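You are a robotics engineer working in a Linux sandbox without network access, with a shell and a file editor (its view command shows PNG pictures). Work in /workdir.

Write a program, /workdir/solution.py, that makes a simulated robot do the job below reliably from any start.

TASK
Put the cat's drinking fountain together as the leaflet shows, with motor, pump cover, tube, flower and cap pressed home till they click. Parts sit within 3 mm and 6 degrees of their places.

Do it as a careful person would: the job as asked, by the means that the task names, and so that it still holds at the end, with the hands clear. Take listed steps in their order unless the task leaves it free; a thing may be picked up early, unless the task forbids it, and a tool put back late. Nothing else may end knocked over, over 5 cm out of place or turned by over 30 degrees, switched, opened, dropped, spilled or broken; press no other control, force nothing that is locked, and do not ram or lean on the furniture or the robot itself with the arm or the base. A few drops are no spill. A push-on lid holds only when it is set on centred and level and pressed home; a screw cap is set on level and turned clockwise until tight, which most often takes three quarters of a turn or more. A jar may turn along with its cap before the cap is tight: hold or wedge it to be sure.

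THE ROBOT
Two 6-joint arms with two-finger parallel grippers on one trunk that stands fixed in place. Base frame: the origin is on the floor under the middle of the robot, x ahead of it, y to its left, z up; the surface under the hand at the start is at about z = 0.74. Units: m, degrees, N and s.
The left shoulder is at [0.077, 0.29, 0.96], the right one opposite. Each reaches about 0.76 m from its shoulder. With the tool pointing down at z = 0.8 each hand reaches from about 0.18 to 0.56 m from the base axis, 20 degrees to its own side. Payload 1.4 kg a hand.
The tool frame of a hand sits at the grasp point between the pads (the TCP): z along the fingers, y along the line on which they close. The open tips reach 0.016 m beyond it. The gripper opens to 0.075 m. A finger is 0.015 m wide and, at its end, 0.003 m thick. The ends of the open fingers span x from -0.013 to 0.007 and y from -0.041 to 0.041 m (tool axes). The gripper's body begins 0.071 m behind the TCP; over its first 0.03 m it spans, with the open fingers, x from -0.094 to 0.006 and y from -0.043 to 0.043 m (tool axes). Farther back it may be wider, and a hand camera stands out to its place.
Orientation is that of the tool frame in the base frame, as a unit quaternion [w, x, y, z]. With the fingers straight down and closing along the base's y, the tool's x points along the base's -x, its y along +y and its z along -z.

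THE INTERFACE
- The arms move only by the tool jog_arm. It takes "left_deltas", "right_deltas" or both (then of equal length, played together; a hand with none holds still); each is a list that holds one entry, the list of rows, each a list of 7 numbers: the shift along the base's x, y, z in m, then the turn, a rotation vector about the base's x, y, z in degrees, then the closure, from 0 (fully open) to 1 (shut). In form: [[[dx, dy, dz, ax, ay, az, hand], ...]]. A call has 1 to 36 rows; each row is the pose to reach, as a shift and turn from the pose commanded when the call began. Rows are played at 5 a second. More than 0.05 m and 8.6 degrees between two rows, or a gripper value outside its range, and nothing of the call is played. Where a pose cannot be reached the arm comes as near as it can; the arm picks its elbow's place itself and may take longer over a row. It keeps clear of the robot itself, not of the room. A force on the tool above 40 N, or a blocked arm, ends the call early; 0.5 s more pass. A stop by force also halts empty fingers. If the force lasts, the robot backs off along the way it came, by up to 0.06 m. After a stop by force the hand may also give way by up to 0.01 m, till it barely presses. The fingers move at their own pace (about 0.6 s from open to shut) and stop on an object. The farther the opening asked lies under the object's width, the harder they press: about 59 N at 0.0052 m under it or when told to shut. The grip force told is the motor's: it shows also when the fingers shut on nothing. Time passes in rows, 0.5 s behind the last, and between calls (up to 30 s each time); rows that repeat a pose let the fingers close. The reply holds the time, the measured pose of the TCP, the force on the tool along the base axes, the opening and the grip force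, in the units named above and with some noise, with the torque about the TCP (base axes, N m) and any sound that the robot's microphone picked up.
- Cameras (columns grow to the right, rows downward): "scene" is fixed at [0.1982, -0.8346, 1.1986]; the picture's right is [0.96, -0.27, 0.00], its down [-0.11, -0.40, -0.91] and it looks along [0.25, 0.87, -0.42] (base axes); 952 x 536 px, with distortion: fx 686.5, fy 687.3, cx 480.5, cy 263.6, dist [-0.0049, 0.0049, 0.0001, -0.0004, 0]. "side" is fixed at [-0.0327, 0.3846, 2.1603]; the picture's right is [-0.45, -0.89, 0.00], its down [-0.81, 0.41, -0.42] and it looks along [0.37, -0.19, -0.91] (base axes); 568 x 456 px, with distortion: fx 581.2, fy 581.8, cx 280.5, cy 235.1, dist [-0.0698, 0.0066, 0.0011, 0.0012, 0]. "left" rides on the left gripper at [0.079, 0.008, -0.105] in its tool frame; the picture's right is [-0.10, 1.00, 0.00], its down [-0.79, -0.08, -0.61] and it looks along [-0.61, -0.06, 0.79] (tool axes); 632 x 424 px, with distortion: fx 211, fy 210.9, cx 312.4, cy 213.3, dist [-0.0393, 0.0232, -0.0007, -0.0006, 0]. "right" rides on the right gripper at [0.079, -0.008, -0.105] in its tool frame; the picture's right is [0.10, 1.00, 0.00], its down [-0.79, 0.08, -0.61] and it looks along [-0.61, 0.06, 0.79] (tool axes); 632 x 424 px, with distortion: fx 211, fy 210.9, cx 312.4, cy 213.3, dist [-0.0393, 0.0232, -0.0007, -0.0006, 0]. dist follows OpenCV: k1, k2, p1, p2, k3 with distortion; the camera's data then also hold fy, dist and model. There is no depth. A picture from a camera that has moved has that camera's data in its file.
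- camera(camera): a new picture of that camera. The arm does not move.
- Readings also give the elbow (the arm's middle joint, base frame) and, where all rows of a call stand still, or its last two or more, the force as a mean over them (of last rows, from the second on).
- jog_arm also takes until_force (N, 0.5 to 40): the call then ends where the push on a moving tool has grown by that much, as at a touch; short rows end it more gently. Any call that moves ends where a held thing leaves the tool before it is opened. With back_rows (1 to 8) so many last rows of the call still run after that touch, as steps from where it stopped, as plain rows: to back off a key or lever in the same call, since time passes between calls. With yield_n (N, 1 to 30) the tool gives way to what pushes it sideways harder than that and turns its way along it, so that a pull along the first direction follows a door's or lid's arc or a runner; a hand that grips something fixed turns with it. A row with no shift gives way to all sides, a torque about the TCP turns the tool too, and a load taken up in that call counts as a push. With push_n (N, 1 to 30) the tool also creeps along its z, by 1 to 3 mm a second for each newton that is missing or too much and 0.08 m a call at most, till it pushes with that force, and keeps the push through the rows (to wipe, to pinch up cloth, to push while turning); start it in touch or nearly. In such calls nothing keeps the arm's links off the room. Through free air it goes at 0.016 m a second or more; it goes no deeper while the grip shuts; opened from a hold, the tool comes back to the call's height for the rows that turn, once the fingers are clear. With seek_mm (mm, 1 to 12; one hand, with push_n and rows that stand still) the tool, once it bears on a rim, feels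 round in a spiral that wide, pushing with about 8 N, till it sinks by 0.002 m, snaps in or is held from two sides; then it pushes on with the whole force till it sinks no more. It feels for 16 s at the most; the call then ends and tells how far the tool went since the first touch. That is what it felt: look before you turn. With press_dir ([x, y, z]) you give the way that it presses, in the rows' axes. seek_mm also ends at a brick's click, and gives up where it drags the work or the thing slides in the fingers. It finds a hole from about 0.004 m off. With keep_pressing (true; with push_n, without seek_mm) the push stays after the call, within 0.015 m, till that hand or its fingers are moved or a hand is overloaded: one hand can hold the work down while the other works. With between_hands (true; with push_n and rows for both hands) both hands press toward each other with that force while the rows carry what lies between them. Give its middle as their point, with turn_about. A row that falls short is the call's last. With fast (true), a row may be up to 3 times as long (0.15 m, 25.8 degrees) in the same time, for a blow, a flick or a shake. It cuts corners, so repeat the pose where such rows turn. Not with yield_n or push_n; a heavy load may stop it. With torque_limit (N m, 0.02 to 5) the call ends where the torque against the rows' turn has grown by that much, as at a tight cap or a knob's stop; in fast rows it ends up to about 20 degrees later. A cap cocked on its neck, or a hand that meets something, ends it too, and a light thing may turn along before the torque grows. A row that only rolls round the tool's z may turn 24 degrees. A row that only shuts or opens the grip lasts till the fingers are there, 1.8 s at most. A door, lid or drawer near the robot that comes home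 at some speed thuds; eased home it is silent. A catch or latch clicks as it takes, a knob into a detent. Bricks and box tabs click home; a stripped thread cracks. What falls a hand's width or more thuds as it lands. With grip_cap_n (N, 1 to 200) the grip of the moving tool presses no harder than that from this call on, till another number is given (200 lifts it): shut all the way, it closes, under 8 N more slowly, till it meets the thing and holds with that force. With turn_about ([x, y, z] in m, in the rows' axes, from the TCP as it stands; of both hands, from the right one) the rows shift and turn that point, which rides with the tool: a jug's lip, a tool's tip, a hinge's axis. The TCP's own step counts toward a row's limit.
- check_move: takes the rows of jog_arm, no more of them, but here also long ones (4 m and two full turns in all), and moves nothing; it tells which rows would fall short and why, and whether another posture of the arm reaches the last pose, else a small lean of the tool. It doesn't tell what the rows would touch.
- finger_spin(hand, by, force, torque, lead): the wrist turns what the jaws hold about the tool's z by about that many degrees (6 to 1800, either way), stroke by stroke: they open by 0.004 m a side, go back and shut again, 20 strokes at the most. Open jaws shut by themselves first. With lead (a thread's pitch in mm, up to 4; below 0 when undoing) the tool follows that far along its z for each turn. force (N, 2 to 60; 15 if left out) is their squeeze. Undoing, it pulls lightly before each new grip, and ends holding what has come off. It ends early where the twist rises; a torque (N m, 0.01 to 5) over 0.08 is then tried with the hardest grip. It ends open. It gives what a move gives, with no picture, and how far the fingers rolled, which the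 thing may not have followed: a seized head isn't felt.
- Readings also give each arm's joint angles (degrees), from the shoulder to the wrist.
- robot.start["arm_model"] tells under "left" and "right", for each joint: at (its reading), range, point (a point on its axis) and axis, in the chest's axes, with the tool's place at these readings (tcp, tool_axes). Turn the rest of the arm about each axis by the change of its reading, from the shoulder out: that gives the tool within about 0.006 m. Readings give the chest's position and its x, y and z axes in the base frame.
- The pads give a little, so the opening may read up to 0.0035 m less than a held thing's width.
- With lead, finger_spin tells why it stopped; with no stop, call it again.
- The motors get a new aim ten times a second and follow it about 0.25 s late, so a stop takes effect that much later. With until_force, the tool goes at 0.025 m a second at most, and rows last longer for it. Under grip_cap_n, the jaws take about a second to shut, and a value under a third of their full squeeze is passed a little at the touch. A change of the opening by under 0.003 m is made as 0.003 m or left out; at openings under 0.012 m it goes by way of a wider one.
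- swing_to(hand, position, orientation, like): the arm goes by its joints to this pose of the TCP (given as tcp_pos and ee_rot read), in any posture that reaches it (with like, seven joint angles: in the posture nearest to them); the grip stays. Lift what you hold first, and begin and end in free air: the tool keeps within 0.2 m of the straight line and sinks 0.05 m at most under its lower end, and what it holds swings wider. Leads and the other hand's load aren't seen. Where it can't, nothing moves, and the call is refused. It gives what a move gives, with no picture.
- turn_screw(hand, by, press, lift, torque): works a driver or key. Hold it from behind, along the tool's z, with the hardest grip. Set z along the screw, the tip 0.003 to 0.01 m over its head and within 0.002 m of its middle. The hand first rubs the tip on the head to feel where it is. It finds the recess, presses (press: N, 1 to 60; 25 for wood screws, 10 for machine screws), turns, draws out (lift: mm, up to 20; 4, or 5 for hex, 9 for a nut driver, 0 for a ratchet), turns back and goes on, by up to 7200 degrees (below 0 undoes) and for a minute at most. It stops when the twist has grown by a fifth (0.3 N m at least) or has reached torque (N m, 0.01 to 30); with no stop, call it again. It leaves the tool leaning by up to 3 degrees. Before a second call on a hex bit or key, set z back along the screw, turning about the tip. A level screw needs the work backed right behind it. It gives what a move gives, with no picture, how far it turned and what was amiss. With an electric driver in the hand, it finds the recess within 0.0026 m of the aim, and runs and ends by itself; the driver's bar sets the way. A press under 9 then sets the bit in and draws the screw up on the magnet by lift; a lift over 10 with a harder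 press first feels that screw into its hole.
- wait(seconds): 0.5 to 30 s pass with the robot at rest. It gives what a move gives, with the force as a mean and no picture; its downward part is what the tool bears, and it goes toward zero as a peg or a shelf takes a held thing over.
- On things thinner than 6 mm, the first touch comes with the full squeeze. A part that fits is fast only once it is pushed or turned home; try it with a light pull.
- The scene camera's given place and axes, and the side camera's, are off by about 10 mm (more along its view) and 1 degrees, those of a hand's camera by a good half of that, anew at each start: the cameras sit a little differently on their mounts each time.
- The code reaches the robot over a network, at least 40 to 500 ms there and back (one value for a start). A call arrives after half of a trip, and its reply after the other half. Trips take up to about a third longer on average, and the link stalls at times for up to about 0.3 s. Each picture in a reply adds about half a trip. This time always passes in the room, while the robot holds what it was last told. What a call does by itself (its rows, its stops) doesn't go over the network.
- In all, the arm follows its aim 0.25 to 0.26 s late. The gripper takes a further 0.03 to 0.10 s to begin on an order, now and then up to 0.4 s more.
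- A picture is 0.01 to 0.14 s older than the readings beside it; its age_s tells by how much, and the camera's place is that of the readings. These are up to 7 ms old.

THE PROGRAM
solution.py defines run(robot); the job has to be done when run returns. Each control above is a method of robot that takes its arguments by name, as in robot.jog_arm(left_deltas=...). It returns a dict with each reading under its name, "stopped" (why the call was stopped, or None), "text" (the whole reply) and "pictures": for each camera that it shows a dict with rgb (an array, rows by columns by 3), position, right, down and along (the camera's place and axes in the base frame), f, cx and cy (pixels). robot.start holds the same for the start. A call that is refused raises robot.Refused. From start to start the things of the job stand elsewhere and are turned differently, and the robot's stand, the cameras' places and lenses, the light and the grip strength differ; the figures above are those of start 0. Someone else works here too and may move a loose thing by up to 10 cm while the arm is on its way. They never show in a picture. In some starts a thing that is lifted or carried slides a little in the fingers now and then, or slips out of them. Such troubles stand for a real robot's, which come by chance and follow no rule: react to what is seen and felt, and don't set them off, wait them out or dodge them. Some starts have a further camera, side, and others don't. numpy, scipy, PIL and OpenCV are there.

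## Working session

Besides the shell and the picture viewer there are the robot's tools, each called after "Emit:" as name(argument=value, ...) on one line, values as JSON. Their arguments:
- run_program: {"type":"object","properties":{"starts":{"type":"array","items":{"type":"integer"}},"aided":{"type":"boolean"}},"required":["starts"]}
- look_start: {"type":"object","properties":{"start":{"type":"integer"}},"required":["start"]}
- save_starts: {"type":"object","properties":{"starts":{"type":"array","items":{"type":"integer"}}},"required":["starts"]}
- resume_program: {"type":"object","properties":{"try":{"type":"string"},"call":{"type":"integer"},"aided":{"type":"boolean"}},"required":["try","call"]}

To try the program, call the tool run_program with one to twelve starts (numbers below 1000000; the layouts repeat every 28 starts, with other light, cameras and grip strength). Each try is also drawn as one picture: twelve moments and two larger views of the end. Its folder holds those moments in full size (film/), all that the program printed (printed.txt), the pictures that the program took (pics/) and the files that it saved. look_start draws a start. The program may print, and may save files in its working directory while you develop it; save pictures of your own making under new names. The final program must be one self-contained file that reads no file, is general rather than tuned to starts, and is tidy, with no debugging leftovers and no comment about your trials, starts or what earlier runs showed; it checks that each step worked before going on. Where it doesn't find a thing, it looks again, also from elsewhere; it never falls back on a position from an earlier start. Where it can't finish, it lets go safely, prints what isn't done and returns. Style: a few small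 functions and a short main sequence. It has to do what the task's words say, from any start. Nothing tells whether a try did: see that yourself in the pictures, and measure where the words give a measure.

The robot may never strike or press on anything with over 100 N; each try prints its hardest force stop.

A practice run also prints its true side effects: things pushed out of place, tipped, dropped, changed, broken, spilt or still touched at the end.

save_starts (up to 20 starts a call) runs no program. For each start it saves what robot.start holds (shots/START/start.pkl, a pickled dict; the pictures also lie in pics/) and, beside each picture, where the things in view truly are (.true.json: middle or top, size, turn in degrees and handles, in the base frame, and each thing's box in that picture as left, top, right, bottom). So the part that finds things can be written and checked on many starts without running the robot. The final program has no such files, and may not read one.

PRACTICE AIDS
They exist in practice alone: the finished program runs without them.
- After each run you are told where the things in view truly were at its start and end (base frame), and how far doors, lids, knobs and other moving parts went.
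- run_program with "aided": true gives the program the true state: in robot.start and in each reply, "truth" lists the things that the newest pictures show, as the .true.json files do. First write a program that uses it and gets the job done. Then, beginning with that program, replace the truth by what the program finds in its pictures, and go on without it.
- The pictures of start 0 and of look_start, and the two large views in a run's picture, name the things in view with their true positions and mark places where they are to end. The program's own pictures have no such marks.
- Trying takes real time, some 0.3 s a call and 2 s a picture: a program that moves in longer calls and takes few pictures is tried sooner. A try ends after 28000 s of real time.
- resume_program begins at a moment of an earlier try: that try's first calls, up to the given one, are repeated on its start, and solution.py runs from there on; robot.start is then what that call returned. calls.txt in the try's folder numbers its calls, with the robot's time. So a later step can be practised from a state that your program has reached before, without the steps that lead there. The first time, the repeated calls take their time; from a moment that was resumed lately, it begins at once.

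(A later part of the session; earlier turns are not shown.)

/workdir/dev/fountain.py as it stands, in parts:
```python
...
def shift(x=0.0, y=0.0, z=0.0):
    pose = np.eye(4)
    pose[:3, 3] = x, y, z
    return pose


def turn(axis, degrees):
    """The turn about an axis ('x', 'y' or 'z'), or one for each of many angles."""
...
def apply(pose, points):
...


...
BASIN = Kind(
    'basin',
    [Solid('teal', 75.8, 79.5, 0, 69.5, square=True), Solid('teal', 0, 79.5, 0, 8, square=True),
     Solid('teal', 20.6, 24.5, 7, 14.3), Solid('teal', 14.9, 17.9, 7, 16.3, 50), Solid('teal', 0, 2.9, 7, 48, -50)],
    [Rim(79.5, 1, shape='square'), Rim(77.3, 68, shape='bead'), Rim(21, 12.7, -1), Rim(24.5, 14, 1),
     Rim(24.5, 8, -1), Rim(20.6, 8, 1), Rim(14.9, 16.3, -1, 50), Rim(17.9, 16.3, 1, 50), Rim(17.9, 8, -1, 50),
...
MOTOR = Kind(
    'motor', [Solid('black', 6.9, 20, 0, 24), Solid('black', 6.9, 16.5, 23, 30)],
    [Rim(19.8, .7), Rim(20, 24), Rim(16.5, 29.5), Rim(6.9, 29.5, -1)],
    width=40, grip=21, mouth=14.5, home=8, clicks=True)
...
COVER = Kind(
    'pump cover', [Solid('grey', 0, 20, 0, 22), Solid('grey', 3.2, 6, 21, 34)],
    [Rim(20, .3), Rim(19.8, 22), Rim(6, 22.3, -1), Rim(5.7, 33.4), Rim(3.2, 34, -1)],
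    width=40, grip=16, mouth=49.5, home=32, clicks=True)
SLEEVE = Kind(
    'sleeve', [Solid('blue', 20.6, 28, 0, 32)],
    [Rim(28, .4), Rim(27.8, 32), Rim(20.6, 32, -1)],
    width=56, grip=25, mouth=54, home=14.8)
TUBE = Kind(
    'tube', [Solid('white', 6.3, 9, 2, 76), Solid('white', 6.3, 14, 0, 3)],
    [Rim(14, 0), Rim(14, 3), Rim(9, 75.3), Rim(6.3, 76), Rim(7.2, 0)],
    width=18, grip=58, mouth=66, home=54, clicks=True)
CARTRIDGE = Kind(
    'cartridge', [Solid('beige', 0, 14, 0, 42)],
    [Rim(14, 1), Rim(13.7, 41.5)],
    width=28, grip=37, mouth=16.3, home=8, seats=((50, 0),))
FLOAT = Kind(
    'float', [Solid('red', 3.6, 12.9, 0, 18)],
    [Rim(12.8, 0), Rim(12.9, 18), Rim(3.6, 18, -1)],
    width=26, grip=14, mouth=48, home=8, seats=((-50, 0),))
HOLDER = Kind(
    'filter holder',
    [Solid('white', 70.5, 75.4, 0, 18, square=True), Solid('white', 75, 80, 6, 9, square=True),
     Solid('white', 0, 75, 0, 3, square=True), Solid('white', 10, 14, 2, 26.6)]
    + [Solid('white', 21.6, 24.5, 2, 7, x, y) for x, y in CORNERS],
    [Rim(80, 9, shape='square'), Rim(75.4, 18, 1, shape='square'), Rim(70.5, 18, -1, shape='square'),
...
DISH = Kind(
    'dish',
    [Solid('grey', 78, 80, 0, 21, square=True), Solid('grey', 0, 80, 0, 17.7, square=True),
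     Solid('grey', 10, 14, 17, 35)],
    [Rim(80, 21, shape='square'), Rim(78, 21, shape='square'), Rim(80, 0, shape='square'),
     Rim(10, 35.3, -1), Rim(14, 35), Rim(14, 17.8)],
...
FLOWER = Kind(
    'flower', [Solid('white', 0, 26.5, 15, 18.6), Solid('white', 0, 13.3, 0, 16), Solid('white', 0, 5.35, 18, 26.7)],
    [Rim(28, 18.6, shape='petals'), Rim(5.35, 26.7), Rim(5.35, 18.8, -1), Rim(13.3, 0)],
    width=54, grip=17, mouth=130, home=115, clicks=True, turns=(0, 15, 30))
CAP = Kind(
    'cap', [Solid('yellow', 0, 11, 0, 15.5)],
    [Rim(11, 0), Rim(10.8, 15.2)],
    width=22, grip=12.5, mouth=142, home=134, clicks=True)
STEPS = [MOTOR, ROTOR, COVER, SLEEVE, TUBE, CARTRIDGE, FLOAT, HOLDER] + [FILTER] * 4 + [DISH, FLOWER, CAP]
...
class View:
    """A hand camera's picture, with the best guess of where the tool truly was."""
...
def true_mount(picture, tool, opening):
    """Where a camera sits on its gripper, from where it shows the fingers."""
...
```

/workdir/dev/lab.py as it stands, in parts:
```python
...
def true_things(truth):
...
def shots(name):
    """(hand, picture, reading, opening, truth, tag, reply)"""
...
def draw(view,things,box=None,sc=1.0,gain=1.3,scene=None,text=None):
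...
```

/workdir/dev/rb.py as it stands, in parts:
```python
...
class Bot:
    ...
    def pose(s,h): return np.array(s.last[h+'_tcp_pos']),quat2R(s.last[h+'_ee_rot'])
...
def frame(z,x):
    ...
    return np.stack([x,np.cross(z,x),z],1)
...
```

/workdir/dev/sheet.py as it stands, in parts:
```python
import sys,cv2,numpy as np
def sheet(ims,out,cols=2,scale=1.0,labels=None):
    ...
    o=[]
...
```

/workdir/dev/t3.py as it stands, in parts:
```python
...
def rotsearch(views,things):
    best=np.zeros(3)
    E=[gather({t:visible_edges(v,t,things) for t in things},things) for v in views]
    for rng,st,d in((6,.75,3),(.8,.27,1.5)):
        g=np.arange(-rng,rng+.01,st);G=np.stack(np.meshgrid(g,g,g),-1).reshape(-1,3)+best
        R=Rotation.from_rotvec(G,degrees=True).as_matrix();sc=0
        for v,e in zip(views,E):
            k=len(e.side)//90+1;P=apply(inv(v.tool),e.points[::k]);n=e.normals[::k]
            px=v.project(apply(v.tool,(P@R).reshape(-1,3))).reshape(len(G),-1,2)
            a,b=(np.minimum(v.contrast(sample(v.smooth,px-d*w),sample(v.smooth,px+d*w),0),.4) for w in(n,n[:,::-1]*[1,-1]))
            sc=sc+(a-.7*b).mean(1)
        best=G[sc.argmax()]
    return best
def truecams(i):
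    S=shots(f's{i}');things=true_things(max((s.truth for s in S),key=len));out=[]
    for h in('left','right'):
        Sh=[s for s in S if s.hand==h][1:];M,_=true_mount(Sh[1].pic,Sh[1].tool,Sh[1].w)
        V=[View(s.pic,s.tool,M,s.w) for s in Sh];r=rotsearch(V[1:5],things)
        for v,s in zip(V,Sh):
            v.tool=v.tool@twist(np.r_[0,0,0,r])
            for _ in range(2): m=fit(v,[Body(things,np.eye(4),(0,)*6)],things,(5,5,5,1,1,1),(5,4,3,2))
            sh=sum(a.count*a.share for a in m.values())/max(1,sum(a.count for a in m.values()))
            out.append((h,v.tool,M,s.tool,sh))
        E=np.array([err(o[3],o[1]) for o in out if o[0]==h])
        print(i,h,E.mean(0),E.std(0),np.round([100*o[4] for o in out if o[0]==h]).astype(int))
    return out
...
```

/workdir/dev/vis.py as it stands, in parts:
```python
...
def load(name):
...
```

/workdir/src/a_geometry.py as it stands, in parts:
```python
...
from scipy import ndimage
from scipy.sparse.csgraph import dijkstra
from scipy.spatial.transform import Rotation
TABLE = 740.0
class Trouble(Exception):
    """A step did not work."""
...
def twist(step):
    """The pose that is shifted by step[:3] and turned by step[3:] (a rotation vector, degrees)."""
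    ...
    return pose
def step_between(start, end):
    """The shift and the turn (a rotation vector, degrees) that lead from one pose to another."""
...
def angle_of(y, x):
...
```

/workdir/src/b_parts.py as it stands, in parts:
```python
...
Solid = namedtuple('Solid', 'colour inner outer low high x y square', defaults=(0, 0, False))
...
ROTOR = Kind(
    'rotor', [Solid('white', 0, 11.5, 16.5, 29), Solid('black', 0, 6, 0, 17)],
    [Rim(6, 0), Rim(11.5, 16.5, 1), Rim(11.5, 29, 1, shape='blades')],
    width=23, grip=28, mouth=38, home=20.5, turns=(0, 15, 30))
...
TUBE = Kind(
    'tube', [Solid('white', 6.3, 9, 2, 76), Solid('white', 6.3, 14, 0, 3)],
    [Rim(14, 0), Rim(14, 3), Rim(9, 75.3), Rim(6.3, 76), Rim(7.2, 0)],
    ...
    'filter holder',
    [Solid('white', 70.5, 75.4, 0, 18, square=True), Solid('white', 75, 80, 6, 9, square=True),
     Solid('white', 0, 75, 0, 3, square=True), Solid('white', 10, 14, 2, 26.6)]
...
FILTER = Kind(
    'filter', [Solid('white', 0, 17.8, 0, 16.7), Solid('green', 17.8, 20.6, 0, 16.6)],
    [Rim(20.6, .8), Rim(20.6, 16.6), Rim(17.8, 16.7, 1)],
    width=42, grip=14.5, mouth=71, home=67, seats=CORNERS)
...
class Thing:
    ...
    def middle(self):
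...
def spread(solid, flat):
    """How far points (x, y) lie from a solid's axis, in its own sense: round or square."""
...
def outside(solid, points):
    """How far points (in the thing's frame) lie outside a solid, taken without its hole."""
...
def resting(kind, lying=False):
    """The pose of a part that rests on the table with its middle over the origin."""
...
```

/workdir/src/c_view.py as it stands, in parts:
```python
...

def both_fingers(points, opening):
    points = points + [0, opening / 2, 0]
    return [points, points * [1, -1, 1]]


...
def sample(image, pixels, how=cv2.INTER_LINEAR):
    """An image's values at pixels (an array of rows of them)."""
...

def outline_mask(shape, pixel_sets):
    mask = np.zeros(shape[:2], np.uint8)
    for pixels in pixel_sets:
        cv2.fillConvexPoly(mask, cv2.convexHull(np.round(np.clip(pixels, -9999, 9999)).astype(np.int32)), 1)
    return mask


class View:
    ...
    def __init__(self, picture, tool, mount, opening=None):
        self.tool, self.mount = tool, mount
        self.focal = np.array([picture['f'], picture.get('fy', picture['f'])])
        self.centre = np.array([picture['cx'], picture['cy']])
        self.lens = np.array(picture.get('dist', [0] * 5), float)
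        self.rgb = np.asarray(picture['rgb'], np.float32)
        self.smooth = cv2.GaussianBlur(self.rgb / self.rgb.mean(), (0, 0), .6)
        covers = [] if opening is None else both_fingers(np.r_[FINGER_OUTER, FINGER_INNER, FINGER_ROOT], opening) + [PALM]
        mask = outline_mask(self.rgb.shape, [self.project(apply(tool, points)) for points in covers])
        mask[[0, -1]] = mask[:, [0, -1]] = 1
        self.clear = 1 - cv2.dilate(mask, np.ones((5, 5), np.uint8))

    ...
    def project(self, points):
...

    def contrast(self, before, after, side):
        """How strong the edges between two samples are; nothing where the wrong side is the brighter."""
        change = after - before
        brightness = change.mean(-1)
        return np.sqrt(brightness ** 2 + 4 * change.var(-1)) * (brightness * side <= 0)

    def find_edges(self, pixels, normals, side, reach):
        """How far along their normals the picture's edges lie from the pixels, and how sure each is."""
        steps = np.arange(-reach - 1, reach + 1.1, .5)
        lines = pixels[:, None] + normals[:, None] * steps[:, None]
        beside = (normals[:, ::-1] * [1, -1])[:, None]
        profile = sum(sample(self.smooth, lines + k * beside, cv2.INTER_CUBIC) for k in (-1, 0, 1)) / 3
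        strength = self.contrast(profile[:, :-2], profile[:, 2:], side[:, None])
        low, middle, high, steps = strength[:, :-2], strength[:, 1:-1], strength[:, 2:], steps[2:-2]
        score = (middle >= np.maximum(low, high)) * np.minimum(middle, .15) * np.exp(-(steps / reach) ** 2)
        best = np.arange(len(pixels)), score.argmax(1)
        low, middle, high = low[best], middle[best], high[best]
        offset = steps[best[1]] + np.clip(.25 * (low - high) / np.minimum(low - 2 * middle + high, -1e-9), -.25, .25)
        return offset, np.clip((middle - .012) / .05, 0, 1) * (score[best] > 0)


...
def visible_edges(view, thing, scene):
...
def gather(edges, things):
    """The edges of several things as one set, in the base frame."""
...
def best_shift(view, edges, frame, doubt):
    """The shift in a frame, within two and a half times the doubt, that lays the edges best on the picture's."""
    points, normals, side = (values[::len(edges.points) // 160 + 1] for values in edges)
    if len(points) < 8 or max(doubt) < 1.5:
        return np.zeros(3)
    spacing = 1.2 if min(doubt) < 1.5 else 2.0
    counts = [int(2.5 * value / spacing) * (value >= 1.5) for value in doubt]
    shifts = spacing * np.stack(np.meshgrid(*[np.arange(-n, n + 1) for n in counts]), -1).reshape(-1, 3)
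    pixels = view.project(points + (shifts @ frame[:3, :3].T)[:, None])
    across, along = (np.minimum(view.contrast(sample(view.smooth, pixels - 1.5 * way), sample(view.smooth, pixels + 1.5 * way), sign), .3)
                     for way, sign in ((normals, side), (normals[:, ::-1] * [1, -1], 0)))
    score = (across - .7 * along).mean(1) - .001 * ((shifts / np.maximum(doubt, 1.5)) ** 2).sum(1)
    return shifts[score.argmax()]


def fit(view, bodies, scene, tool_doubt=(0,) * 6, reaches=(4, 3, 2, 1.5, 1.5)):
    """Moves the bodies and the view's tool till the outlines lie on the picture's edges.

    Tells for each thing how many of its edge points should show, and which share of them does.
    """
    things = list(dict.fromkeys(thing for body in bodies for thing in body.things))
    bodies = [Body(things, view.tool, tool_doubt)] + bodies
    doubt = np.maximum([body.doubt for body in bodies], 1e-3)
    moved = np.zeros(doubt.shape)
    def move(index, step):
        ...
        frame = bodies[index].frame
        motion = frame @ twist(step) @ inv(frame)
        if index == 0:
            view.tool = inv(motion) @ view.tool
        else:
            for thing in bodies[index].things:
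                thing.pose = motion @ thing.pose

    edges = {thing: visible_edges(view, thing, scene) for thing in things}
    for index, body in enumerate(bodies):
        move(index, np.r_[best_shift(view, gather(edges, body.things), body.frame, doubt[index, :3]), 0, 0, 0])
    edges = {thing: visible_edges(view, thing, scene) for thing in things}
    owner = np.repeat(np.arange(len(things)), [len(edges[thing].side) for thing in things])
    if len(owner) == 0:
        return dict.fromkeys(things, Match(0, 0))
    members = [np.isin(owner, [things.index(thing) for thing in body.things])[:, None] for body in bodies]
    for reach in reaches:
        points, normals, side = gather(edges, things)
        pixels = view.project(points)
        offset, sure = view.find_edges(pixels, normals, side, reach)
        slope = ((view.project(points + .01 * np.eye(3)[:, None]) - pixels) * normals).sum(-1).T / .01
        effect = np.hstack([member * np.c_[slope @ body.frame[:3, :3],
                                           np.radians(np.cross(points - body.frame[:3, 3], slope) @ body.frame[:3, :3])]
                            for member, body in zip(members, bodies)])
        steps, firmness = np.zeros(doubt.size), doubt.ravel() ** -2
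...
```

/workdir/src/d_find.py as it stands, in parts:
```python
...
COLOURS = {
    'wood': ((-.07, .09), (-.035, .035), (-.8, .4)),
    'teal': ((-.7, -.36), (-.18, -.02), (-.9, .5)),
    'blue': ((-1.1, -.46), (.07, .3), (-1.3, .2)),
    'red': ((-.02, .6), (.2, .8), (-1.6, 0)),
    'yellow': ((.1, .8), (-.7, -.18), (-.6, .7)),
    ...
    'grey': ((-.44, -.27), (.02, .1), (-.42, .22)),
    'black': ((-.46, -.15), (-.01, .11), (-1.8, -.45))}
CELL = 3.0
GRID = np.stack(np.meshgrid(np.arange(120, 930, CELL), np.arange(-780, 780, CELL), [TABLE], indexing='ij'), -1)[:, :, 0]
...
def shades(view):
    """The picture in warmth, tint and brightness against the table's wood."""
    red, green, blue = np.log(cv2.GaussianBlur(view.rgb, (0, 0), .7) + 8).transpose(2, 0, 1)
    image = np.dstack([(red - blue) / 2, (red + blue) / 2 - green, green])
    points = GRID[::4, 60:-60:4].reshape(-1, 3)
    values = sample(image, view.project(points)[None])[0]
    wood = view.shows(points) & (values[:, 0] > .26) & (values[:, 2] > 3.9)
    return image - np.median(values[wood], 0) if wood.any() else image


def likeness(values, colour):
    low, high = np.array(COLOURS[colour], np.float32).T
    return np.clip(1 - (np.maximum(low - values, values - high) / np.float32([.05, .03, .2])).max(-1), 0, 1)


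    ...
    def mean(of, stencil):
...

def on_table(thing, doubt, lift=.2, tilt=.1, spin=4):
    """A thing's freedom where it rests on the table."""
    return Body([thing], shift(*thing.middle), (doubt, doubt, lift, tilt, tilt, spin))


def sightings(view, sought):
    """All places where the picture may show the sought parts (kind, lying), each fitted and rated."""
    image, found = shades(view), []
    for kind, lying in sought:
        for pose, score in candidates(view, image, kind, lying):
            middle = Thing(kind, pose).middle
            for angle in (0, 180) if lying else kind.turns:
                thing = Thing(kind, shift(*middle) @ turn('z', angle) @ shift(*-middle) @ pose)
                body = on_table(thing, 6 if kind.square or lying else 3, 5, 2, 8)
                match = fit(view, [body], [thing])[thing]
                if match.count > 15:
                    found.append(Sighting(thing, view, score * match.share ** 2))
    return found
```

View /workdir/v/a.png

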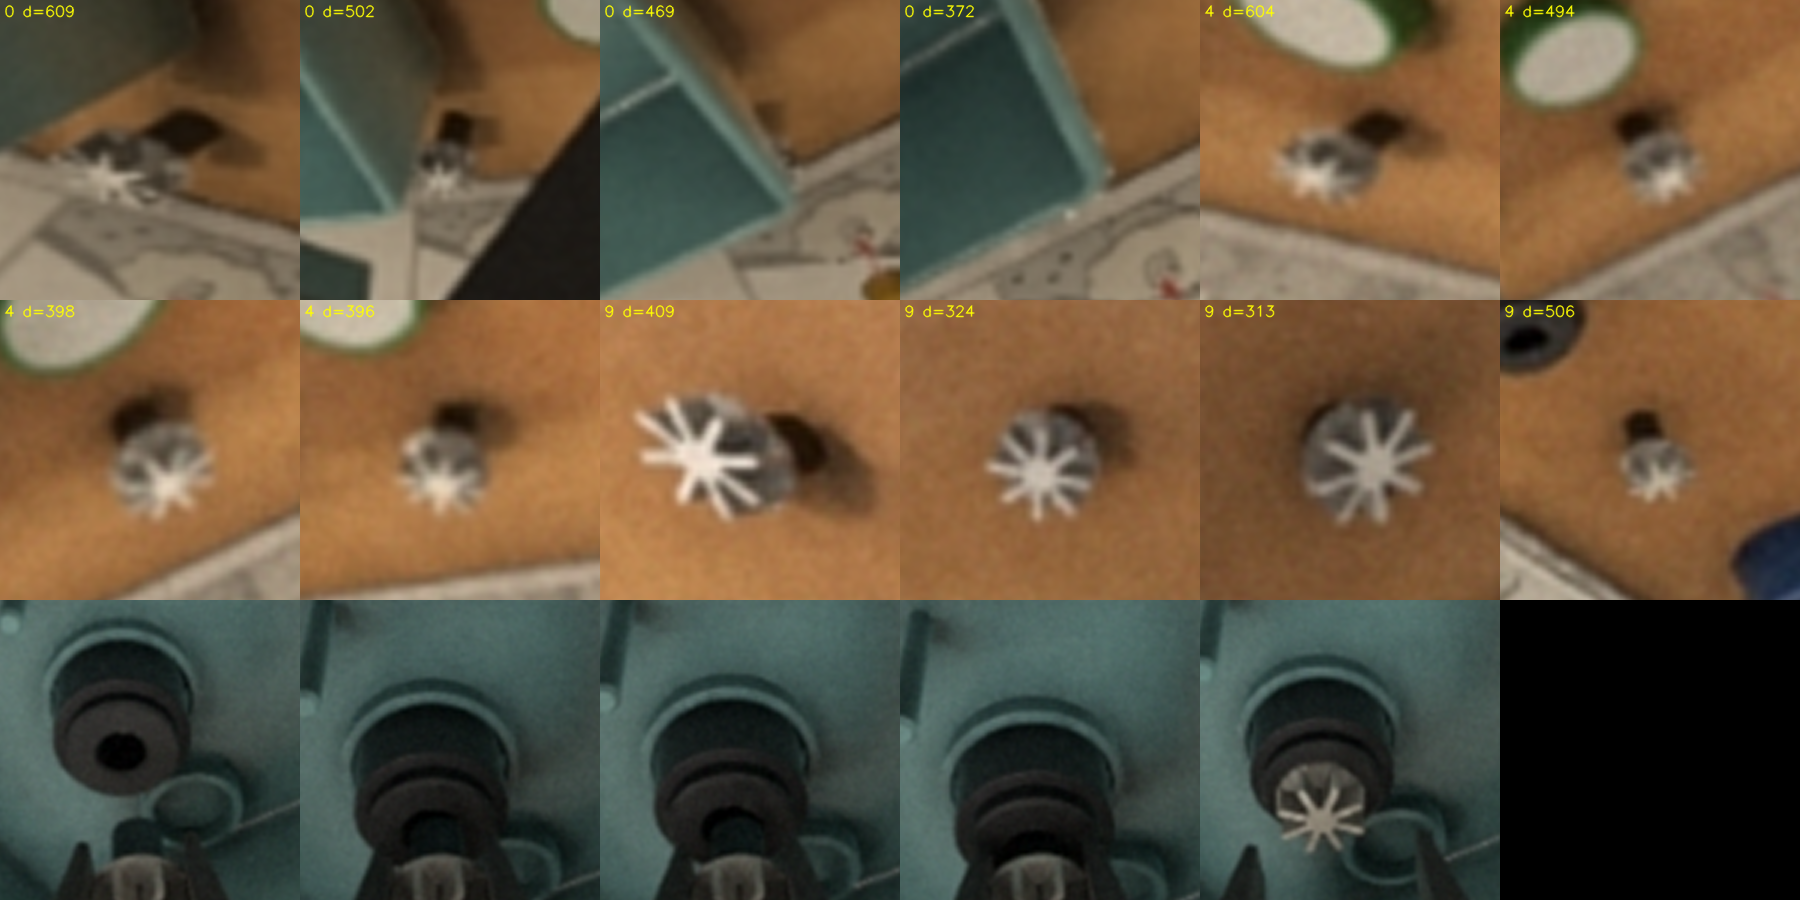

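```bash
cd /workdir; python - <<'E'
s=open('src/c_view.py').read()
s=s.replace('''        self.smooth = cv2.GaussianBlur(self.rgb / self.rgb.mean(), (0, 0), .6)
''','''        self.smooth = cv2.GaussianBlur(self.rgb @ TONES / self.rgb.mean(), (0, 0), .6)
''')
a=s.index('    def contrast');b=s.index('    def find_edges')
s=s[:a]+s[b:]
s=s.replace('self.contrast(','contrast(').replace('view.contrast(','contrast(')
s=s.replace('''def outline_mask''','''def contrast(before, after, side):
    """How strong the edges between two samples are; nothing where the wrong side is the brighter."""
    change = after - before
    return np.sqrt(np.einsum('...i,...i', change, change)) * (change[..., 0] * side <= 0)


def outline_mask''')
s=s.replace('''

def both_fingers''','''TONES = np.float32([(1 / 3, .82, .47), (1 / 3, 0, -.94), (1 / 3, -.82, .47)])     # to brightness and two hues


def both_fingers''',1)
s=s.replace("tool_doubt=(0,) * 6, reaches=(4, 3, 2, 1.5, 1.5)):","tool_doubt=(0,) * 6, search=True):")
s=s.replace('''    edges = {thing: visible_edges(view, thing, scene) for thing in things}
    for index, body in enumerate(bodies):
        move(index, np.r_[best_shift(view, gather(edges, body.things), body.frame, doubt[index, :3]), 0, 0, 0])
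    edges = {thing: visible_edges(view, thing, scene) for thing in things}
''','''    edges = {thing: visible_edges(view, thing, scene) for thing in things}
    if search:
        for index, body in enumerate(bodies):
            move(index, np.r_[best_shift(view, gather(edges, body.things), body.frame, doubt[index, :3]), 0, 0, 0])
        edges = {thing: visible_edges(view, thing, scene) for thing in things}
''')
s=s.replace("for reach in reaches:","for reach in (4, 3, 2, 1.5, 1.5):")
open('src/c_view.py','w').write(s)
s=open('src/d_find.py').read()
s=s.replace('CELL = 3.0','CELL = 4.0').replace("GRID[::4, 60:-60:4]","GRID[::3, 45:-45:3]")
s=s.replace("""    'black':""","""    'pale': ((-.42, -.2), (0, .09), (-.5, 1)),
    'black':""")
a=s.index('def likeness');b=s.index('def on_table')
s=s[:a]+'''def likeness(image, colour):
    excess = [np.maximum(low - channel, channel - high) / soft
              for channel, (low, high), soft in zip(cv2.split(image), COLOURS[colour], (.05, .03, .2))]
    return np.clip(1 - np.maximum.reduce(excess), 0, 1)


def plan_view(view, image, level):
    """The image laid out over the grid at a level, and where it is seen well."""
    points = (GRID + [0, 0, level - TABLE]).astype(np.float32)
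    near = norm(points - view.eye, axis=-1) < 580
    pixels = np.zeros(near.shape + (2,), np.float32)
    pixels[near] = view.project(points[near])
    return sample(image, pixels), sample(view.clear, pixels, cv2.INTER_NEAREST)


def stencils(kind, pose, level):
    """Averaging masks for a level cut through a resting part: its face, a band round that, the table round it."""
    count = int((1.42 * kind.radius + kind.height / 2 + 12) / CELL)
    steps = CELL * np.arange(-count, count + 1)
    points = apply(inv(pose), np.stack(np.meshgrid(steps, steps, [level], indexing='ij'), -1)[:, :, 0])
    face = kind.solids[0]
    away = outside(face, points)
    hole = (spread(face, points) < face.inner) & (pose[2, 2] > .6) & (not face.square)
    return [np.float32(mask / mask.sum()) for mask in ((away < 0) & ~hole, (away >= 0) & (away < 4), (away > 4) & (away < 12))]


def candidates(view, image, kind, lying):
    """Poses where the picture has a patch of the part's colour, shape and size on the wood, best first."""
    face, rest = kind.solids[0], resting(kind, lying)
    level = Thing(kind, rest).middle[2] if lying else TABLE + face.high - (6 if kind is ROTOR else 1.5)
    values, seen = plan_view(view, image, level)
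    colour, wood, green = (likeness(values, name) * seen for name in (face.colour, 'wood', 'green'))
    poses = turn('z', np.arange(0, 180, 12) if lying else np.arange(0, 90, 7.5) if kind.square else [0]) @ rest
    masks = [stencils(kind, pose, level) for pose in poses]
    scores = np.array([cv2.filter2D(colour, -1, inside - around, borderType=cv2.BORDER_CONSTANT)
                       for inside, _, around in masks])
    best, found = scores.max(0), []
    for i, j in np.argwhere((best > .25) & (best == cv2.dilate(best, np.ones((9, 9))))):
        k = scores[:, i, j].argmax()
        _, band, around = masks[k]
        score = best[i, j] * min(1, (cv2.getRectSubPix(wood, around.shape, (float(j), float(i))) * around).sum() / .45) ** 2
        if kind is FILTER:
            score *= min(1, (cv2.getRectSubPix(green, band.shape, (float(j), float(i))) * band).sum() / .25)
        if score > .25:
            found.append((shift(*GRID[i, j, :2]) @ poses[k], score))
    return sorted(found, key=lambda entry: -entry[1])[:1 + len(kind.seats)]


'''+s[b:]
s=s.replace("match = fit(view, [body], [thing])[thing]","match = fit(view, [body], [thing], search=False)[thing]")
open('src/d_find.py','w').write(s)
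s=open('src/b_parts.py').read()
s=s.replace("'rotor', [Solid('white'","'rotor', [Solid('pale'").replace("'tube', [Solid('white', 6.3, 9","'tube', [Solid('pale', 6.3, 9").replace("[Solid('white', 70.5","[Solid('pale', 70.5")
open('src/b_parts.py','w').write(s)
E
cd dev; sed -i 's/v.contrast/contrast/; s/,(5,4,3,2))/)/' t3.py; sed -i 's/\[:400\]/[:170]/' t6.py; time (python t6.py 0 1 2 3 4 5 > o1.txt & sleep 1; python t6.py 6 7 8 9 10 11 > o2.txt; wait); cat o1.txt o2.txt
```

```text
0 7s basin 2/0.47 rotor 1/0.34 sleeve 5/0.96 float 7/0.92 tridge 5/0.89 holder 3/0.78 filter 5/0.66 filter 6/0.62 filter 5/0.52 filter 5/0.71 dish 6/0.76 motor 6/0.85  cover 5/0.89 tube 2/0.85 flower 4/0.93 cap 2/0.77
    false 0.50 dish v1 holder | 0.37 dish v4 holder | 0.28 tube v0 [497. 477.] | 0.28 tube v0 [494. 476.] | 0.27 tube v2 [545. 365.] | 0.24 dish v5 holder | 0.22 tube v4 [674. 222.
1 8s basin 1/0.32 rotor 6/0.83 sleeve 5/0.83 float 3/0.92 tridge 8/0.96 holder 4/0.64 filter 5/0.85 filter 5/0.86 filter 4/0.70 filter 5/0.61 dish 4/0.83 motor 5/0.83  cover 6/0.86 tube 4/0.84 flower 3/0.92 cap 6/1.00
    false 0.37 dish v3 holder | 0.34 dish v2 holder | 0.32 dish v9 holder | 0.30 dish v0 holder | 0.27 tube v3 [711.  30.] | 0.25 tube v10 [ 539. -345.] | 0.23 tube v1 [639. 117.] 
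2 9s basin 0/0.00 rotor 5/0.56 sleeve 6/0.86 float 6/0.91 tridge 6/0.90 holder 3/0.43 filter 5/0.64 filter 5/0.55 filter 5/0.83 filter 5/0.55 dish 5/0.72 motor 5/0.81  cover 5/0.91 tube 3/0.79 flower 4/0.81 cap 5/0.86
    false 0.24 tube v0 [561. 348.] | 0.22 tube v11 [ 436. -734.] | 0.22 dish v0 holder | 0.21 tube v11 [ 437. -735.] | 0.21 dish v2 holder | 0.21 dish v0 holder | 0.19 tube v2 [594
3 8s basin 0/0.00 rotor 2/0.75 sleeve 5/0.76 float 5/0.90 tridge 7/0.94 holder 3/0.77 filter 4/0.74 filter 3/0.70 filter 5/0.58 filter 5/0.51 dish 6/0.86 motor 5/0.80  cover 3/0.58 tube 3/0.64 flower 5/0.94 cap 5/0.97
    false 0.37 dish v4 holder | 0.37 tube v0 [660. 357.] | 0.37 tube v0 [658. 358.] | 0.35 tube v0 [519. 394.] | 0.25 rotor v8 tridge | 0.23 dish v1 holder | 0.23 tube v7 [ 574. -1
4 7s basin 0/0.00 rotor 5/0.48 sleeve 6/0.84 float 6/0.89 tridge 6/0.88 holder 2/0.46 filter 4/0.84 filter 7/0.87 filter 6/0.55 filter 7/0.77 dish 4/0.61 motor 6/0.75  cover 7/0.85 tube 5/0.67 flower 5/0.94 cap 6/0.90
    false 0.29 rotor v8 tridge | 0.27 tube v5 [719. 274.] | 0.26 rotor v8 tridge | 0.25 dish v5 holder | 0.22 dish v2 holder | 0.21 dish v4 holder | 0.21 tube v5 [724. 271.] | 0.20
5 7s basin 2/0.43 rotor 2/0.97 sleeve 5/0.85 float 6/0.88 tridge 6/0.88 holder 5/0.93 filter 5/0.84 filter 4/0.85 filter 6/0.69 filter 6/0.79 dish 7/0.82 motor 4/0.80  cover 2/0.65 tube 5/0.92 flower 6/0.96 cap 6/0.83
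    false 0.37 motor v1  cover | 0.33 tube v1 [477. 320.] | 0.27 tube v4 [614. 302.] | 0.24 tube v4 [661. 247.] | 0.20 tube v1 [478. 320.] | 0.20 tube v2 [ 482. -237.] | 0.20 tube 
6 6s basin 2/0.39 rotor 5/0.82 sleeve 6/0.86 float 6/0.94 tridge 5/0.94 holder 5/0.66 filter 6/0.38 filter 5/0.70 filter 6/0.47 filter 4/0.63 dish 2/0.48 motor 5/0.82  cover 6/0.83 tube 5/0.79 flower 4/0.77 cap 5/0.84
    false 0.34 tube v1 [525. 339.] | 0.31 dish v9 holder | 0.25 tube v1 [522. 339.] | 0.22 dish v0 holder | 0.21 tube v2 [647. 319.] | 0.20 tube v2 [650. 322.] | 0.20 tube v0 [537.
7 7s basin 2/0.20 rotor 3/0.50 sleeve 5/0.89 float 5/0.90 tridge 6/0.91 holder 4/0.63 filter 5/0.90 filter 2/0.62 filter 6/0.67 filter 6/0.71 dish 4/0.66 motor 5/0.68  cover 3/0.60 tube 4/0.70 flower 4/0.98 cap 6/0.97
    false 0.35 tube v6 [ 464. -385.] | 0.35 motor v1  cover | 0.28 rotor v8 tridge | 0.26 dish v1 holder | 0.25 rotor v8 tridge | 0.25 tube v6 [ 464. -385.] | 0.25  cover v8 filter
8 7s basin 2/0.58 rotor 6/0.63 sleeve 5/0.80 float 4/0.87 tridge 6/0.87 holder 2/0.62 filter 6/0.91 filter 2/0.61 filter 3/0.61 filter 5/0.66 dish 4/0.66 motor 2/0.74  cover 5/0.83 tube 4/0.86 flower 5/0.92 cap 6/0.74
    false 0.27 dish v4 holder | 0.23 dish v5 holder | 0.19 tube v2 [591. 284.] | 0.19 tube v4 [677. 172.] | 0.18 tube v7 [ 609. -397.] | 0.18  cover v2 filter | 0.18 tube v7 [ 611.
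9 7s basin 1/0.08 rotor 5/0.72 sleeve 4/0.93 float 6/0.87 tridge 6/0.92 holder 5/0.58 filter 6/0.70 filter 6/0.70 filter 6/0.79 filter 6/0.51 dish 3/0.57 motor 5/0.78  cover 2/0.76 tube 4/0.88 flower 3/0.86 cap 7/0.83
    false 0.42 dish v9 holder | 0.29 tube v9 [503. 217.] | 0.27 tube v9 [505. 215.] | 0.25 tube v7 [ 663. -434.] | 0.24 tube v0 [590. 220.] | 0.21 tube v1 [475. 333.] | 0.21 dish v
10 7s basin 0/0.00 rotor 4/0.52 sleeve 3/0.73 float 6/0.88 tridge 6/0.95 holder 1/0.04 filter 5/0.74 filter 4/0.67 filter 2/0.90 filter 5/0.68 dish 4/0.66 motor 6/0.69  cover 6/0.92 tube 3/0.88 flower 5/0.90 cap 5/0.86
    false 0.36 rotor v6 tridge | 0.32 rotor v6 tridge | 0.26 dish v5 holder | 0.24 tube v4 [679. 303.] | 0.20 rotor v7 tridge | 0.19 rotor v9 [520. 357.] | 0.18 rotor v7 tridge | 0
11 7s basin 1/0.41 rotor 5/0.76 sleeve 3/0.61 float 5/0.83 tridge 4/0.90 holder 4/0.63 filter 4/0.59 filter 5/0.84 filter 5/0.88 filter 6/0.82 dish 2/0.76 motor 7/0.82  cover 6/0.85 tube 5/0.88 flower 3/0.83 cap 3/0.80
    false 0.29 tube v9 [741. 107.] | 0.24 dish v2 holder | 0.23 tube v9 [742. 108.] | 0.22 tube v4 [720. 216.] | 0.22  cover v4 motor | 0.21 tube v4 [720. 213.] | 0.20 dish v5 hold
real	0m45.878s
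user	1m16.003s
sys	0m0.589s
```

```bash
cd /workdir; python - <<'E'
s=open('src/d_find.py').read()
s=s.replace('''def candidates(view, image, kind, lying):''','''def candidates(view, image, wood, kind, lying):''')
s=s.replace('''    colour, wood, green = (likeness(values, name) * seen for name in (face.colour, 'wood', 'green'))''','''    colour, green = (likeness(values, name) * seen for name in (face.colour, 'green'))''')
s=s.replace("/ .45) ** 2","/ .4)")
s=s.replace('''    image, found = shades(view), []
''','''    image, found = shades(view), []
    wood = bare_wood(view, image)
''').replace("in candidates(view, image, kind, lying)","in candidates(view, image, wood, kind, lying)")
s=s.replace('''def stencils(''','''def bare_wood(view, image):
    values, seen = plan_view(view, image, TABLE)
    return likeness(values, 'wood') * seen


def stencils(''')
open('src/d_find.py','w').write(s)
E
cat > src/e_arm.py <<'E'

# ---------------------------------------------------------------- the arms

UPPER_ARM, FOREARM, ELBOW_BEND, WRIST, HAND = 264.0, 252.2, 13.77, 74.0, (44.0, 0.0, 166.3)
JOINT_RANGES = np.array([(-148, 173), (-88, 118), (ELBOW_BEND, 175), (-88, 88), (2, 178), (-118, 118)])
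WIDEST = 75.0
PAD = 11.0      # how far beyond the TCP the fingers take a part
# How far an arm's readings may be off: each joint's (degrees), then the place of its base (mm).
ARM_DOUBT = np.array([.5, .6, 1.5, 2, 1.5, 2.5, 12, 4, 5])


def pose_in(reply, hand):
    pose = shift(*1000 * np.array(reply[hand + '_tcp_pos']))
    pose[:3, :3] = Rotation.from_quat(np.roll(reply[hand + '_ee_rot'], -1)).as_matrix()
    return pose


def shifted(poses, by):
    poses = np.array(poses)
    poses[..., :3, 3] += by
    return poses


def stepped(pose, step):
    """The pose after a shift and a turn about its own origin, both in the base frame."""
    result = shifted(pose, step[:3])
    result[:3, :3] = twist(step)[:3, :3] @ pose[:3, :3]
    return result


class Arm:
    """One arm. Its poses are true ones: what the pictures show of its readings' error is allowed for."""

    def __init__(self, robot, hand):
        self.robot, self.hand, self.side = robot, hand, 1 if hand == 'left' else -1
        self.base = np.array([60.0, 300 * self.side, 960])
        self.reply, self.sent = robot.start, pose_in(robot.start, hand)
        self.error, self.error_spread = np.zeros(9), np.diag(ARM_DOUBT ** 2)
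        self.opening, self.mount, self.held, self.grip = WIDEST, None, None, None

    def joints(self, poses):
        wrist = apply(poses, -np.array([HAND]))[..., 0, :] - self.base
        swing = angle_of(wrist[..., 1], wrist[..., 0])
        rest = turn('z', -swing) @ poses
        pitch = angle_of(rest[..., 0, 2], rest[..., 2, 2]) % 360
        rest = turn('y', -pitch) @ rest
        out = norm(wrist[..., :2], axis=-1) - 20 - WRIST * np.sin(np.radians(pitch))
        up = wrist[..., 2] - WRIST * np.cos(np.radians(pitch))
        bend = np.arccos(np.clip((out ** 2 + up ** 2 - UPPER_ARM ** 2 - FOREARM ** 2) / (2 * UPPER_ARM * FOREARM), -1, 1))
        shoulder = angle_of(out, up) - angle_of(FOREARM * np.sin(bend), UPPER_ARM + FOREARM * np.cos(bend))
        elbow = np.degrees(bend) + ELBOW_BEND
        return np.stack([-self.side * swing, shoulder, elbow, pitch - shoulder - elbow,
                         90 - self.side * angle_of(-rest[..., 1, 2], rest[..., 2, 2]),
                         -self.side * angle_of(-rest[..., 0, 1], rest[..., 0, 0])], -1)

    def tool_at(self, joints):
        swing, shoulder, elbow, pitch, sway, roll = np.moveaxis(joints, -1, 0)
        return (shift(*self.base) @ turn('z', -self.side * swing) @ shift(x=20) @ turn('y', shoulder) @ shift(z=UPPER_ARM)
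                @ turn('y', elbow - ELBOW_BEND) @ shift(z=FOREARM) @ turn('y', pitch + ELBOW_BEND) @ shift(z=WRIST)
                @ turn('x', self.side * (90 - sway)) @ turn('z', -self.side * roll) @ shift(*HAND))

    def truly(self, reading, error=None):
        error = self.error if error is None else error
        return shifted(self.tool_at(self.joints(reading) + error[:6]), error[6:])

    def joints_for(self, poses):
        """The joint readings at which the tool truly has these poses."""
        return self.joints(shifted(poses, -self.error[6:])) - self.error[:6]

    def leeway(self, poses):
        """How many degrees the joints stay from their limits, and the elbow from being straight."""
        joints = self.joints_for(poses)
        joints[..., 2] += min(0, self.error[2])
        return np.minimum(joints - JOINT_RANGES[:, 0], JOINT_RANGES[:, 1] - joints).min(-1)

    def learn(self, reading, seen):
        """Takes in that a picture showed the tool at one pose while it read another."""
        expected = self.truly(reading)
        effect = np.transpose([step_between(expected, self.truly(reading, self.error + .01 * way)) / .01 for way in np.eye(9)])
        self.error_spread += np.diag([.03] * 3 + [.08] * 3 + [.7] * 3) ** 2
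        noise = np.diag([1, 1, 1, .3, .3, .3]) ** 2
        gain = self.error_spread @ effect.T @ inv(effect @ self.error_spread @ effect.T + noise)
        self.error = self.error + gain @ step_between(expected, seen)
        self.error_spread -= gain @ effect @ self.error_spread

    @property
    def reading(self):
        return pose_in(self.reply, self.hand)

    @property
    def aim(self):
        return self.truly(self.sent)

    @property
    def width(self):
        return 1000 * self.reply[self.hand + '_width']

    @property
    def push(self):
        """With how many newtons the tool presses down."""
        return self.reply.get(self.hand + '_mean force', self.reply[self.hand + '_ft_force'])[2]

    def view(self):
        picture = self.robot.camera(camera=self.hand)['pictures'][self.hand]
        if self.mount is None:
            mount, share = true_mount(picture, self.reading, self.width)
            if share < .75:
                raise Trouble('the fingers do not show well in their camera')
            self.mount = mount
        view = View(picture, self.truly(self.reading), self.mount, self.width)
        view.arm, view.reading = self, self.reading
        return view

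    def move(self, poses, pace=30.0, rest=2, **options):
        """Moves through the poses with at most pace mm a row, and rests there. Tells whether it got there."""
        rows = [self.sent]
        for pose in poses:
            start, step = rows[-1], step_between(rows[-1], self.tool_at(self.joints_for(pose)))
            count = int(max(norm(step[:3]) / pace, norm(step[3:]) / 7)) + 1
            rows += [stepped(start, step * k / count) for k in range(1, count + 1)]
        rows = rows[1:] + rows[-1:] * rest
        for first in range(0, len(rows), 36):
            part = rows[first:first + 36]
            deltas = [[*(step_between(self.sent, row) / [1000, 1000, 1000, 1, 1, 1]).tolist(), 1 - self.opening / WIDEST]
                      for row in part]
            self.reply = self.robot.jog_arm(**{self.hand + '_deltas': [deltas]}, **options)
            self.sent = self.reading if self.reply['stopped'] or 'out of reach' in self.reply['text'] else part[-1]
            if self.reply['stopped']:
                return False
        return True

    def nudge(self, step, pace=10.0):
        return self.move([stepped(self.aim, np.r_[step, 0, 0, 0][:6])], pace)

    def set_fingers(self, opening, **options):
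        self.opening = float(np.clip(opening, 0, WIDEST))
        self.move([], rest=5, **options)

E
cat > src/f_survey.py <<'E'

# ---------------------------------------------------------------- surveying the table

def spot_of(sighting, error):
    """Where a sighted thing's middle lies in the plane, if the arm's readings have this error."""
    thing, view = sighting.thing, sighting.view
    tool = view.arm.truly(view.reading, error)
    eye, middle = apply(tool @ inv(view.tool), np.array([view.eye, thing.middle]))
    height = Thing(thing.kind, resting(thing.kind, thing.lying)).middle[2]
    return (eye + (middle - eye) * (height - eye[2]) / (middle[2] - eye[2]))[:2]


def agree(one, other, within):
    axis = 2 if one.lying else 0
    turned_alike = one.pose[:3, axis] @ other.pose[:3, axis] > .9 or not (one.lying or one.kind is BASIN)
    return one.kind is other.kind and one.lying == other.lying and turned_alike and norm(one.middle - other.middle) < within


def choose(found, wanted, within=14, taken=()):
    """The wanted kinds' most likely things, each as its best sightings from the different views."""
    groups = []
    for seed in found:
        alike = sorted((other for other in found if agree(seed.thing, other.thing, within)), key=lambda other: other.quality)
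        groups.append(sorted({other.view: other for other in alike}.values(), key=lambda other: -other.quality))
    wanted, taken, chosen = list(wanted), list(taken), []
    for group in sorted(groups, key=lambda group: -sum(sighting.quality ** 2 for sighting in group)):
        thing = group[0].thing
        free = all(norm((thing.middle - other.middle)[:2]) > .9 * (thing.kind.radius + other.kind.radius) for other in taken)
        if thing.kind in wanted and free and sum(sighting.quality ** 2 for sighting in group) > .1:
            wanted.remove(thing.kind)
            taken.append(thing)
            chosen.append(group)
    return chosen


def calibrate(arms, views):
    """Finds the arms' errors roughly, as those that put each part in one place from all views."""
    marks = (SLEEVE, FLOAT, CARTRIDGE, CAP, FLOWER, MOTOR, COVER, HOLDER, DISH)
    found = [sighting for view in views for sighting in sightings(view, [(kind, False) for kind in marks])]
    groups = choose([sighting for sighting in found if sighting.quality > .3], marks, within=70)

    def misfit(values):
        errors = dict(zip(arms, values.reshape(2, 9) * ARM_DOUBT))
        spots = [np.array([spot_of(sighting, errors[sighting.view.arm]) for sighting in group]) for group in groups]
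        drift = [step_between(view.reading, view.arm.truly(view.reading, errors[view.arm]))[:3] for view in views]
        return np.concatenate([(spot - spot.mean(0)).ravel() / 2.5 for spot in spots] + [values, np.ravel(drift) / 12])

    values = least_squares(misfit, np.zeros(18), loss='soft_l1', max_nfev=12).x
    for arm, error in zip(arms, values.reshape(2, 9) * ARM_DOUBT):
        arm.error, arm.error_spread = error, np.diag(ARM_DOUBT / 3) ** 2


def settled(thing):
    """The pose of a thing put exactly to rest on the table."""
    axis = thing.pose[:3, 2 if thing.lying else 0]
    return shift(*thing.middle[:2]) @ turn('z', angle_of(axis[1], axis[0])) @ resting(thing.kind, thing.lying)

E
sed -i 's/^from scipy.sparse.csgraph import dijkstra/from scipy.optimize import least_squares/' src/a_geometry.py
cat > dev/t8.py <<'E'
from lab import *
import time
for i in map(int,sys.argv[1:]):
    C=pickle.load(open(f'cam{i}.pkl','rb'));S=shots(f's{i}');things=true_things(max((s.truth for s in S),key=len))
    S=[s for h in('left','right') for s in [s for s in S if s.hand==h][1:]];t0=time.time()
    rob=types.SimpleNamespace(start=S[0].o);arms=[Arm(rob,h) for h in('left','right')];V=[]
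    for s in S:
        a=arms[s.hand=='right'];a.reply=s.o;rob.camera=lambda camera:{'pictures':{camera:s.pic}};V.append(a.view())
    calibrate(arms,V);t1=time.time()
    for v in V: v.tool=v.arm.truly(v.reading)
    E=np.array([step_between(v.tool,c[1]) for v,c in zip(V,C)])
    wanted=[BASIN]+STEPS
    found=[g for v in V for g in sightings(v,[(k,k is TUBE) for k in dict.fromkeys(wanted)])]
    G=choose(found,wanted);o=[];D=[]
    for g in G:
        t=g[0].thing;u=min((u for u in things if u.kind is t.kind),key=lambda u:norm(u.middle-t.middle));d=(t.middle-u.middle)[:2];D.append(d)
        q=sum(a.quality**2 for a in g)
        if norm(d)>9 or not agree(t,u,20) or q<.5:o.append('%s %s q%.2f %s'%(t.kind.name,d,q,agree(t,u,20)))
    print(i,'%.0f+%.0fs'%(t1-t0,time.time()-t1),len(G),E.mean(0),abs(E-E.mean(0)).max(0),np.std(D,0),o)
E
cd dev; time (python t8.py 0 1 2 3 4 5 > o1.txt & sleep 1; python t8.py 6 7 8 9 10 11 > o2.txt; wait); cat o1.txt o2.txt
```

```text
0 6+12s 15 [-1.3 -0.2 -2.2 -0.1 -1.   0.1] [3.  3.6 7.4 0.7 1.2 0.7] [0.8 1.6] ['basin [-2.4  1.5] q0.48 True']
1 9+11s 16 [-1.   0.2 -2.3 -0.2 -0.5 -0.2] [1.4 3.9 2.5 0.5 0.4 0.4] [0.9 1.9] ['basin [-1.5  0.3] q0.17 True']
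2 6+10s 15 [-4.2 -0.4  1.4 -0.1 -1.  -0.2] [2.6 1.2 3.2 0.3 0.6 0.3] [1.4 1.7] ['filter holder [-0.7  0.6] q0.44 True']
3 10+8s 16 [-3.3 -0.5 -0.1 -0.  -1.  -0. ] [3.  3.2 4.2 0.3 0.8 0.3] [1.8 1.9] ['basin [ 0.5 -2.5] q0.13 True']
4 7+7s 16 [-0.9 -0.5 -0.8 -0.1 -0.5 -0. ] [1.5 4.2 4.2 0.5 0.6 0.5] [1.2 2.5] ['filter holder [-0.9  0.2] q0.37 True', 'basin [ 2.4 -8.5] q0.30 True']
5 5+9s 16 [-1.3  1.5 -1.4 -0.1 -0.7  0.1] [4.3 7.5 7.6 0.4 0.8 0.7] [1.  1.7] ['filter holder [-1.2  2.2] q0.46 True']
6 6+9s 16 [-1.  -0.5 -0.1 -0.3 -0.6  0. ] [1.8 4.7 2.9 0.3 0.4 0.6] [2.5 2.2] ['dish [-1.6  0.7] q0.42 True']
7 10+10s 16 [-1.3  0.5 -1.3 -0.2 -0.3  0. ] [2.6 3.2 2.  0.5 0.4 0.4] [1.3 1.2] ['pump cover [ 1.3 -0.5] q0.49 True', 'basin [ 0.9 -0.2] q0.22 True']
8 6+8s 16 [-4.3  2.9  1.1 -0.3 -0.5 -0.3] [4.1 5.5 6.2 0.6 0.9 0.4] [1.4 2.8] []
9 11+8s 16 [ 0.9  0.4 -2.5 -0.3 -1.  -0.1] [4.3 6.1 6.8 0.6 0.5 0.6] [1.4 1.7] ['basin [-2.  -1.5] q0.31 True']
10 5+7s 14 [-0.2 -0.6 -2.1 -0.3 -0.5 -0.4] [1.7 3.8 3.9 0.5 0.4 0.4] [1.2 1.9] []
11 6+8s 16 [-1.5  1.  -2.8 -0.1 -0.3 -0. ] [2.6 3.2 2.2 0.6 0.8 0.5] [1.1 1.3] ['basin [-1.4 -1.4] q0.20 True']
real	1m42.770s
user	2m30.106s
sys	0m1.143s
```

```bash
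cd /workdir/dev; cat > t9.py <<'E'
from lab import *
ims=[]
for i,ns in((2,(0,3,8)),(10,(2,3,4))):
    C=pickle.load(open(f'cam{i}.pkl','rb'));S=shots(f's{i}');things=true_things(max((s.truth for s in S),key=len))
    S=[s for h in('left','right') for s in [s for s in S if s.hand==h][1:]]
    for n in ns:
        s,c=S[n],C[n];v=View(s.pic,c[1],c[2],s.w);im=shades(v)
        ims.append(draw(v,[t for t in things if t.kind in(BASIN,HOLDER)],scene=things)[:300]);ims.append((255*np.dstack([likeness(im,k) for k in('teal','pale','wood')])).astype(np.uint8)[:300])
        print([(g.thing.kind.name,round(g.quality,2)) for g in sightings(v,[(BASIN,False),(HOLDER,False)])])
sheet(ims[:6:2]+ims[1:6:2]+ims[6::2]+ims[7::2],'../v/a.png',3)
E
python t9.py
```

```text
[('filter holder', np.float64(0.06)), ('filter holder', np.float64(0.0))]
[('basin', np.float64(0.05)), ('basin', np.float64(0.04)), ('basin', np.float64(0.05)), ('basin', np.float64(0.03)), ('filter holder', np.float64(0.03)), ('filter holder', np.float64(0.02))]
[('basin', np.float64(0.03)), ('basin', np.float64(0.04)), ('basin', np.float64(0.03)), ('basin', np.float64(0.03)), ('basin', np.float64(0.01)), ('basin', np.float64(0.02)), ('basin', np.float64(0.01)), ('basin', np.float64(0.02)), ('filter holder', np.float64(0.01)), ('filter holder', np.float64(0.01))]
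[('basin', np.float64(0.01)), ('basin', np.float64(0.01)), ('basin', np.float64(0.01)), ('basin', np.float64(0.01)), ('filter holder', np.float64(0.02)), ('filter holder', np.float64(0.04))]
[('basin', np.float64(0.02)), ('basin', np.float64(0.03)), ('basin', np.float64(0.02)), ('basin', np.float64(0.03)), ('basin', np.float64(0.01)), ('basin', np.float64(0.01)), ('basin', np.float64(0.01)), ('basin', np.float64(0.01)), ('filter holder', np.float64(0.06)), ('filter holder', np.float64(0.01))]
[('basin', np.float64(0.01)), ('basin', np.float64(0.02)), ('basin', np.float64(0.01)), ('basin', np.float64(0.01)), ('filter holder', np.float64(0.07)), ('filter holder', np.float64(0.0))]
```

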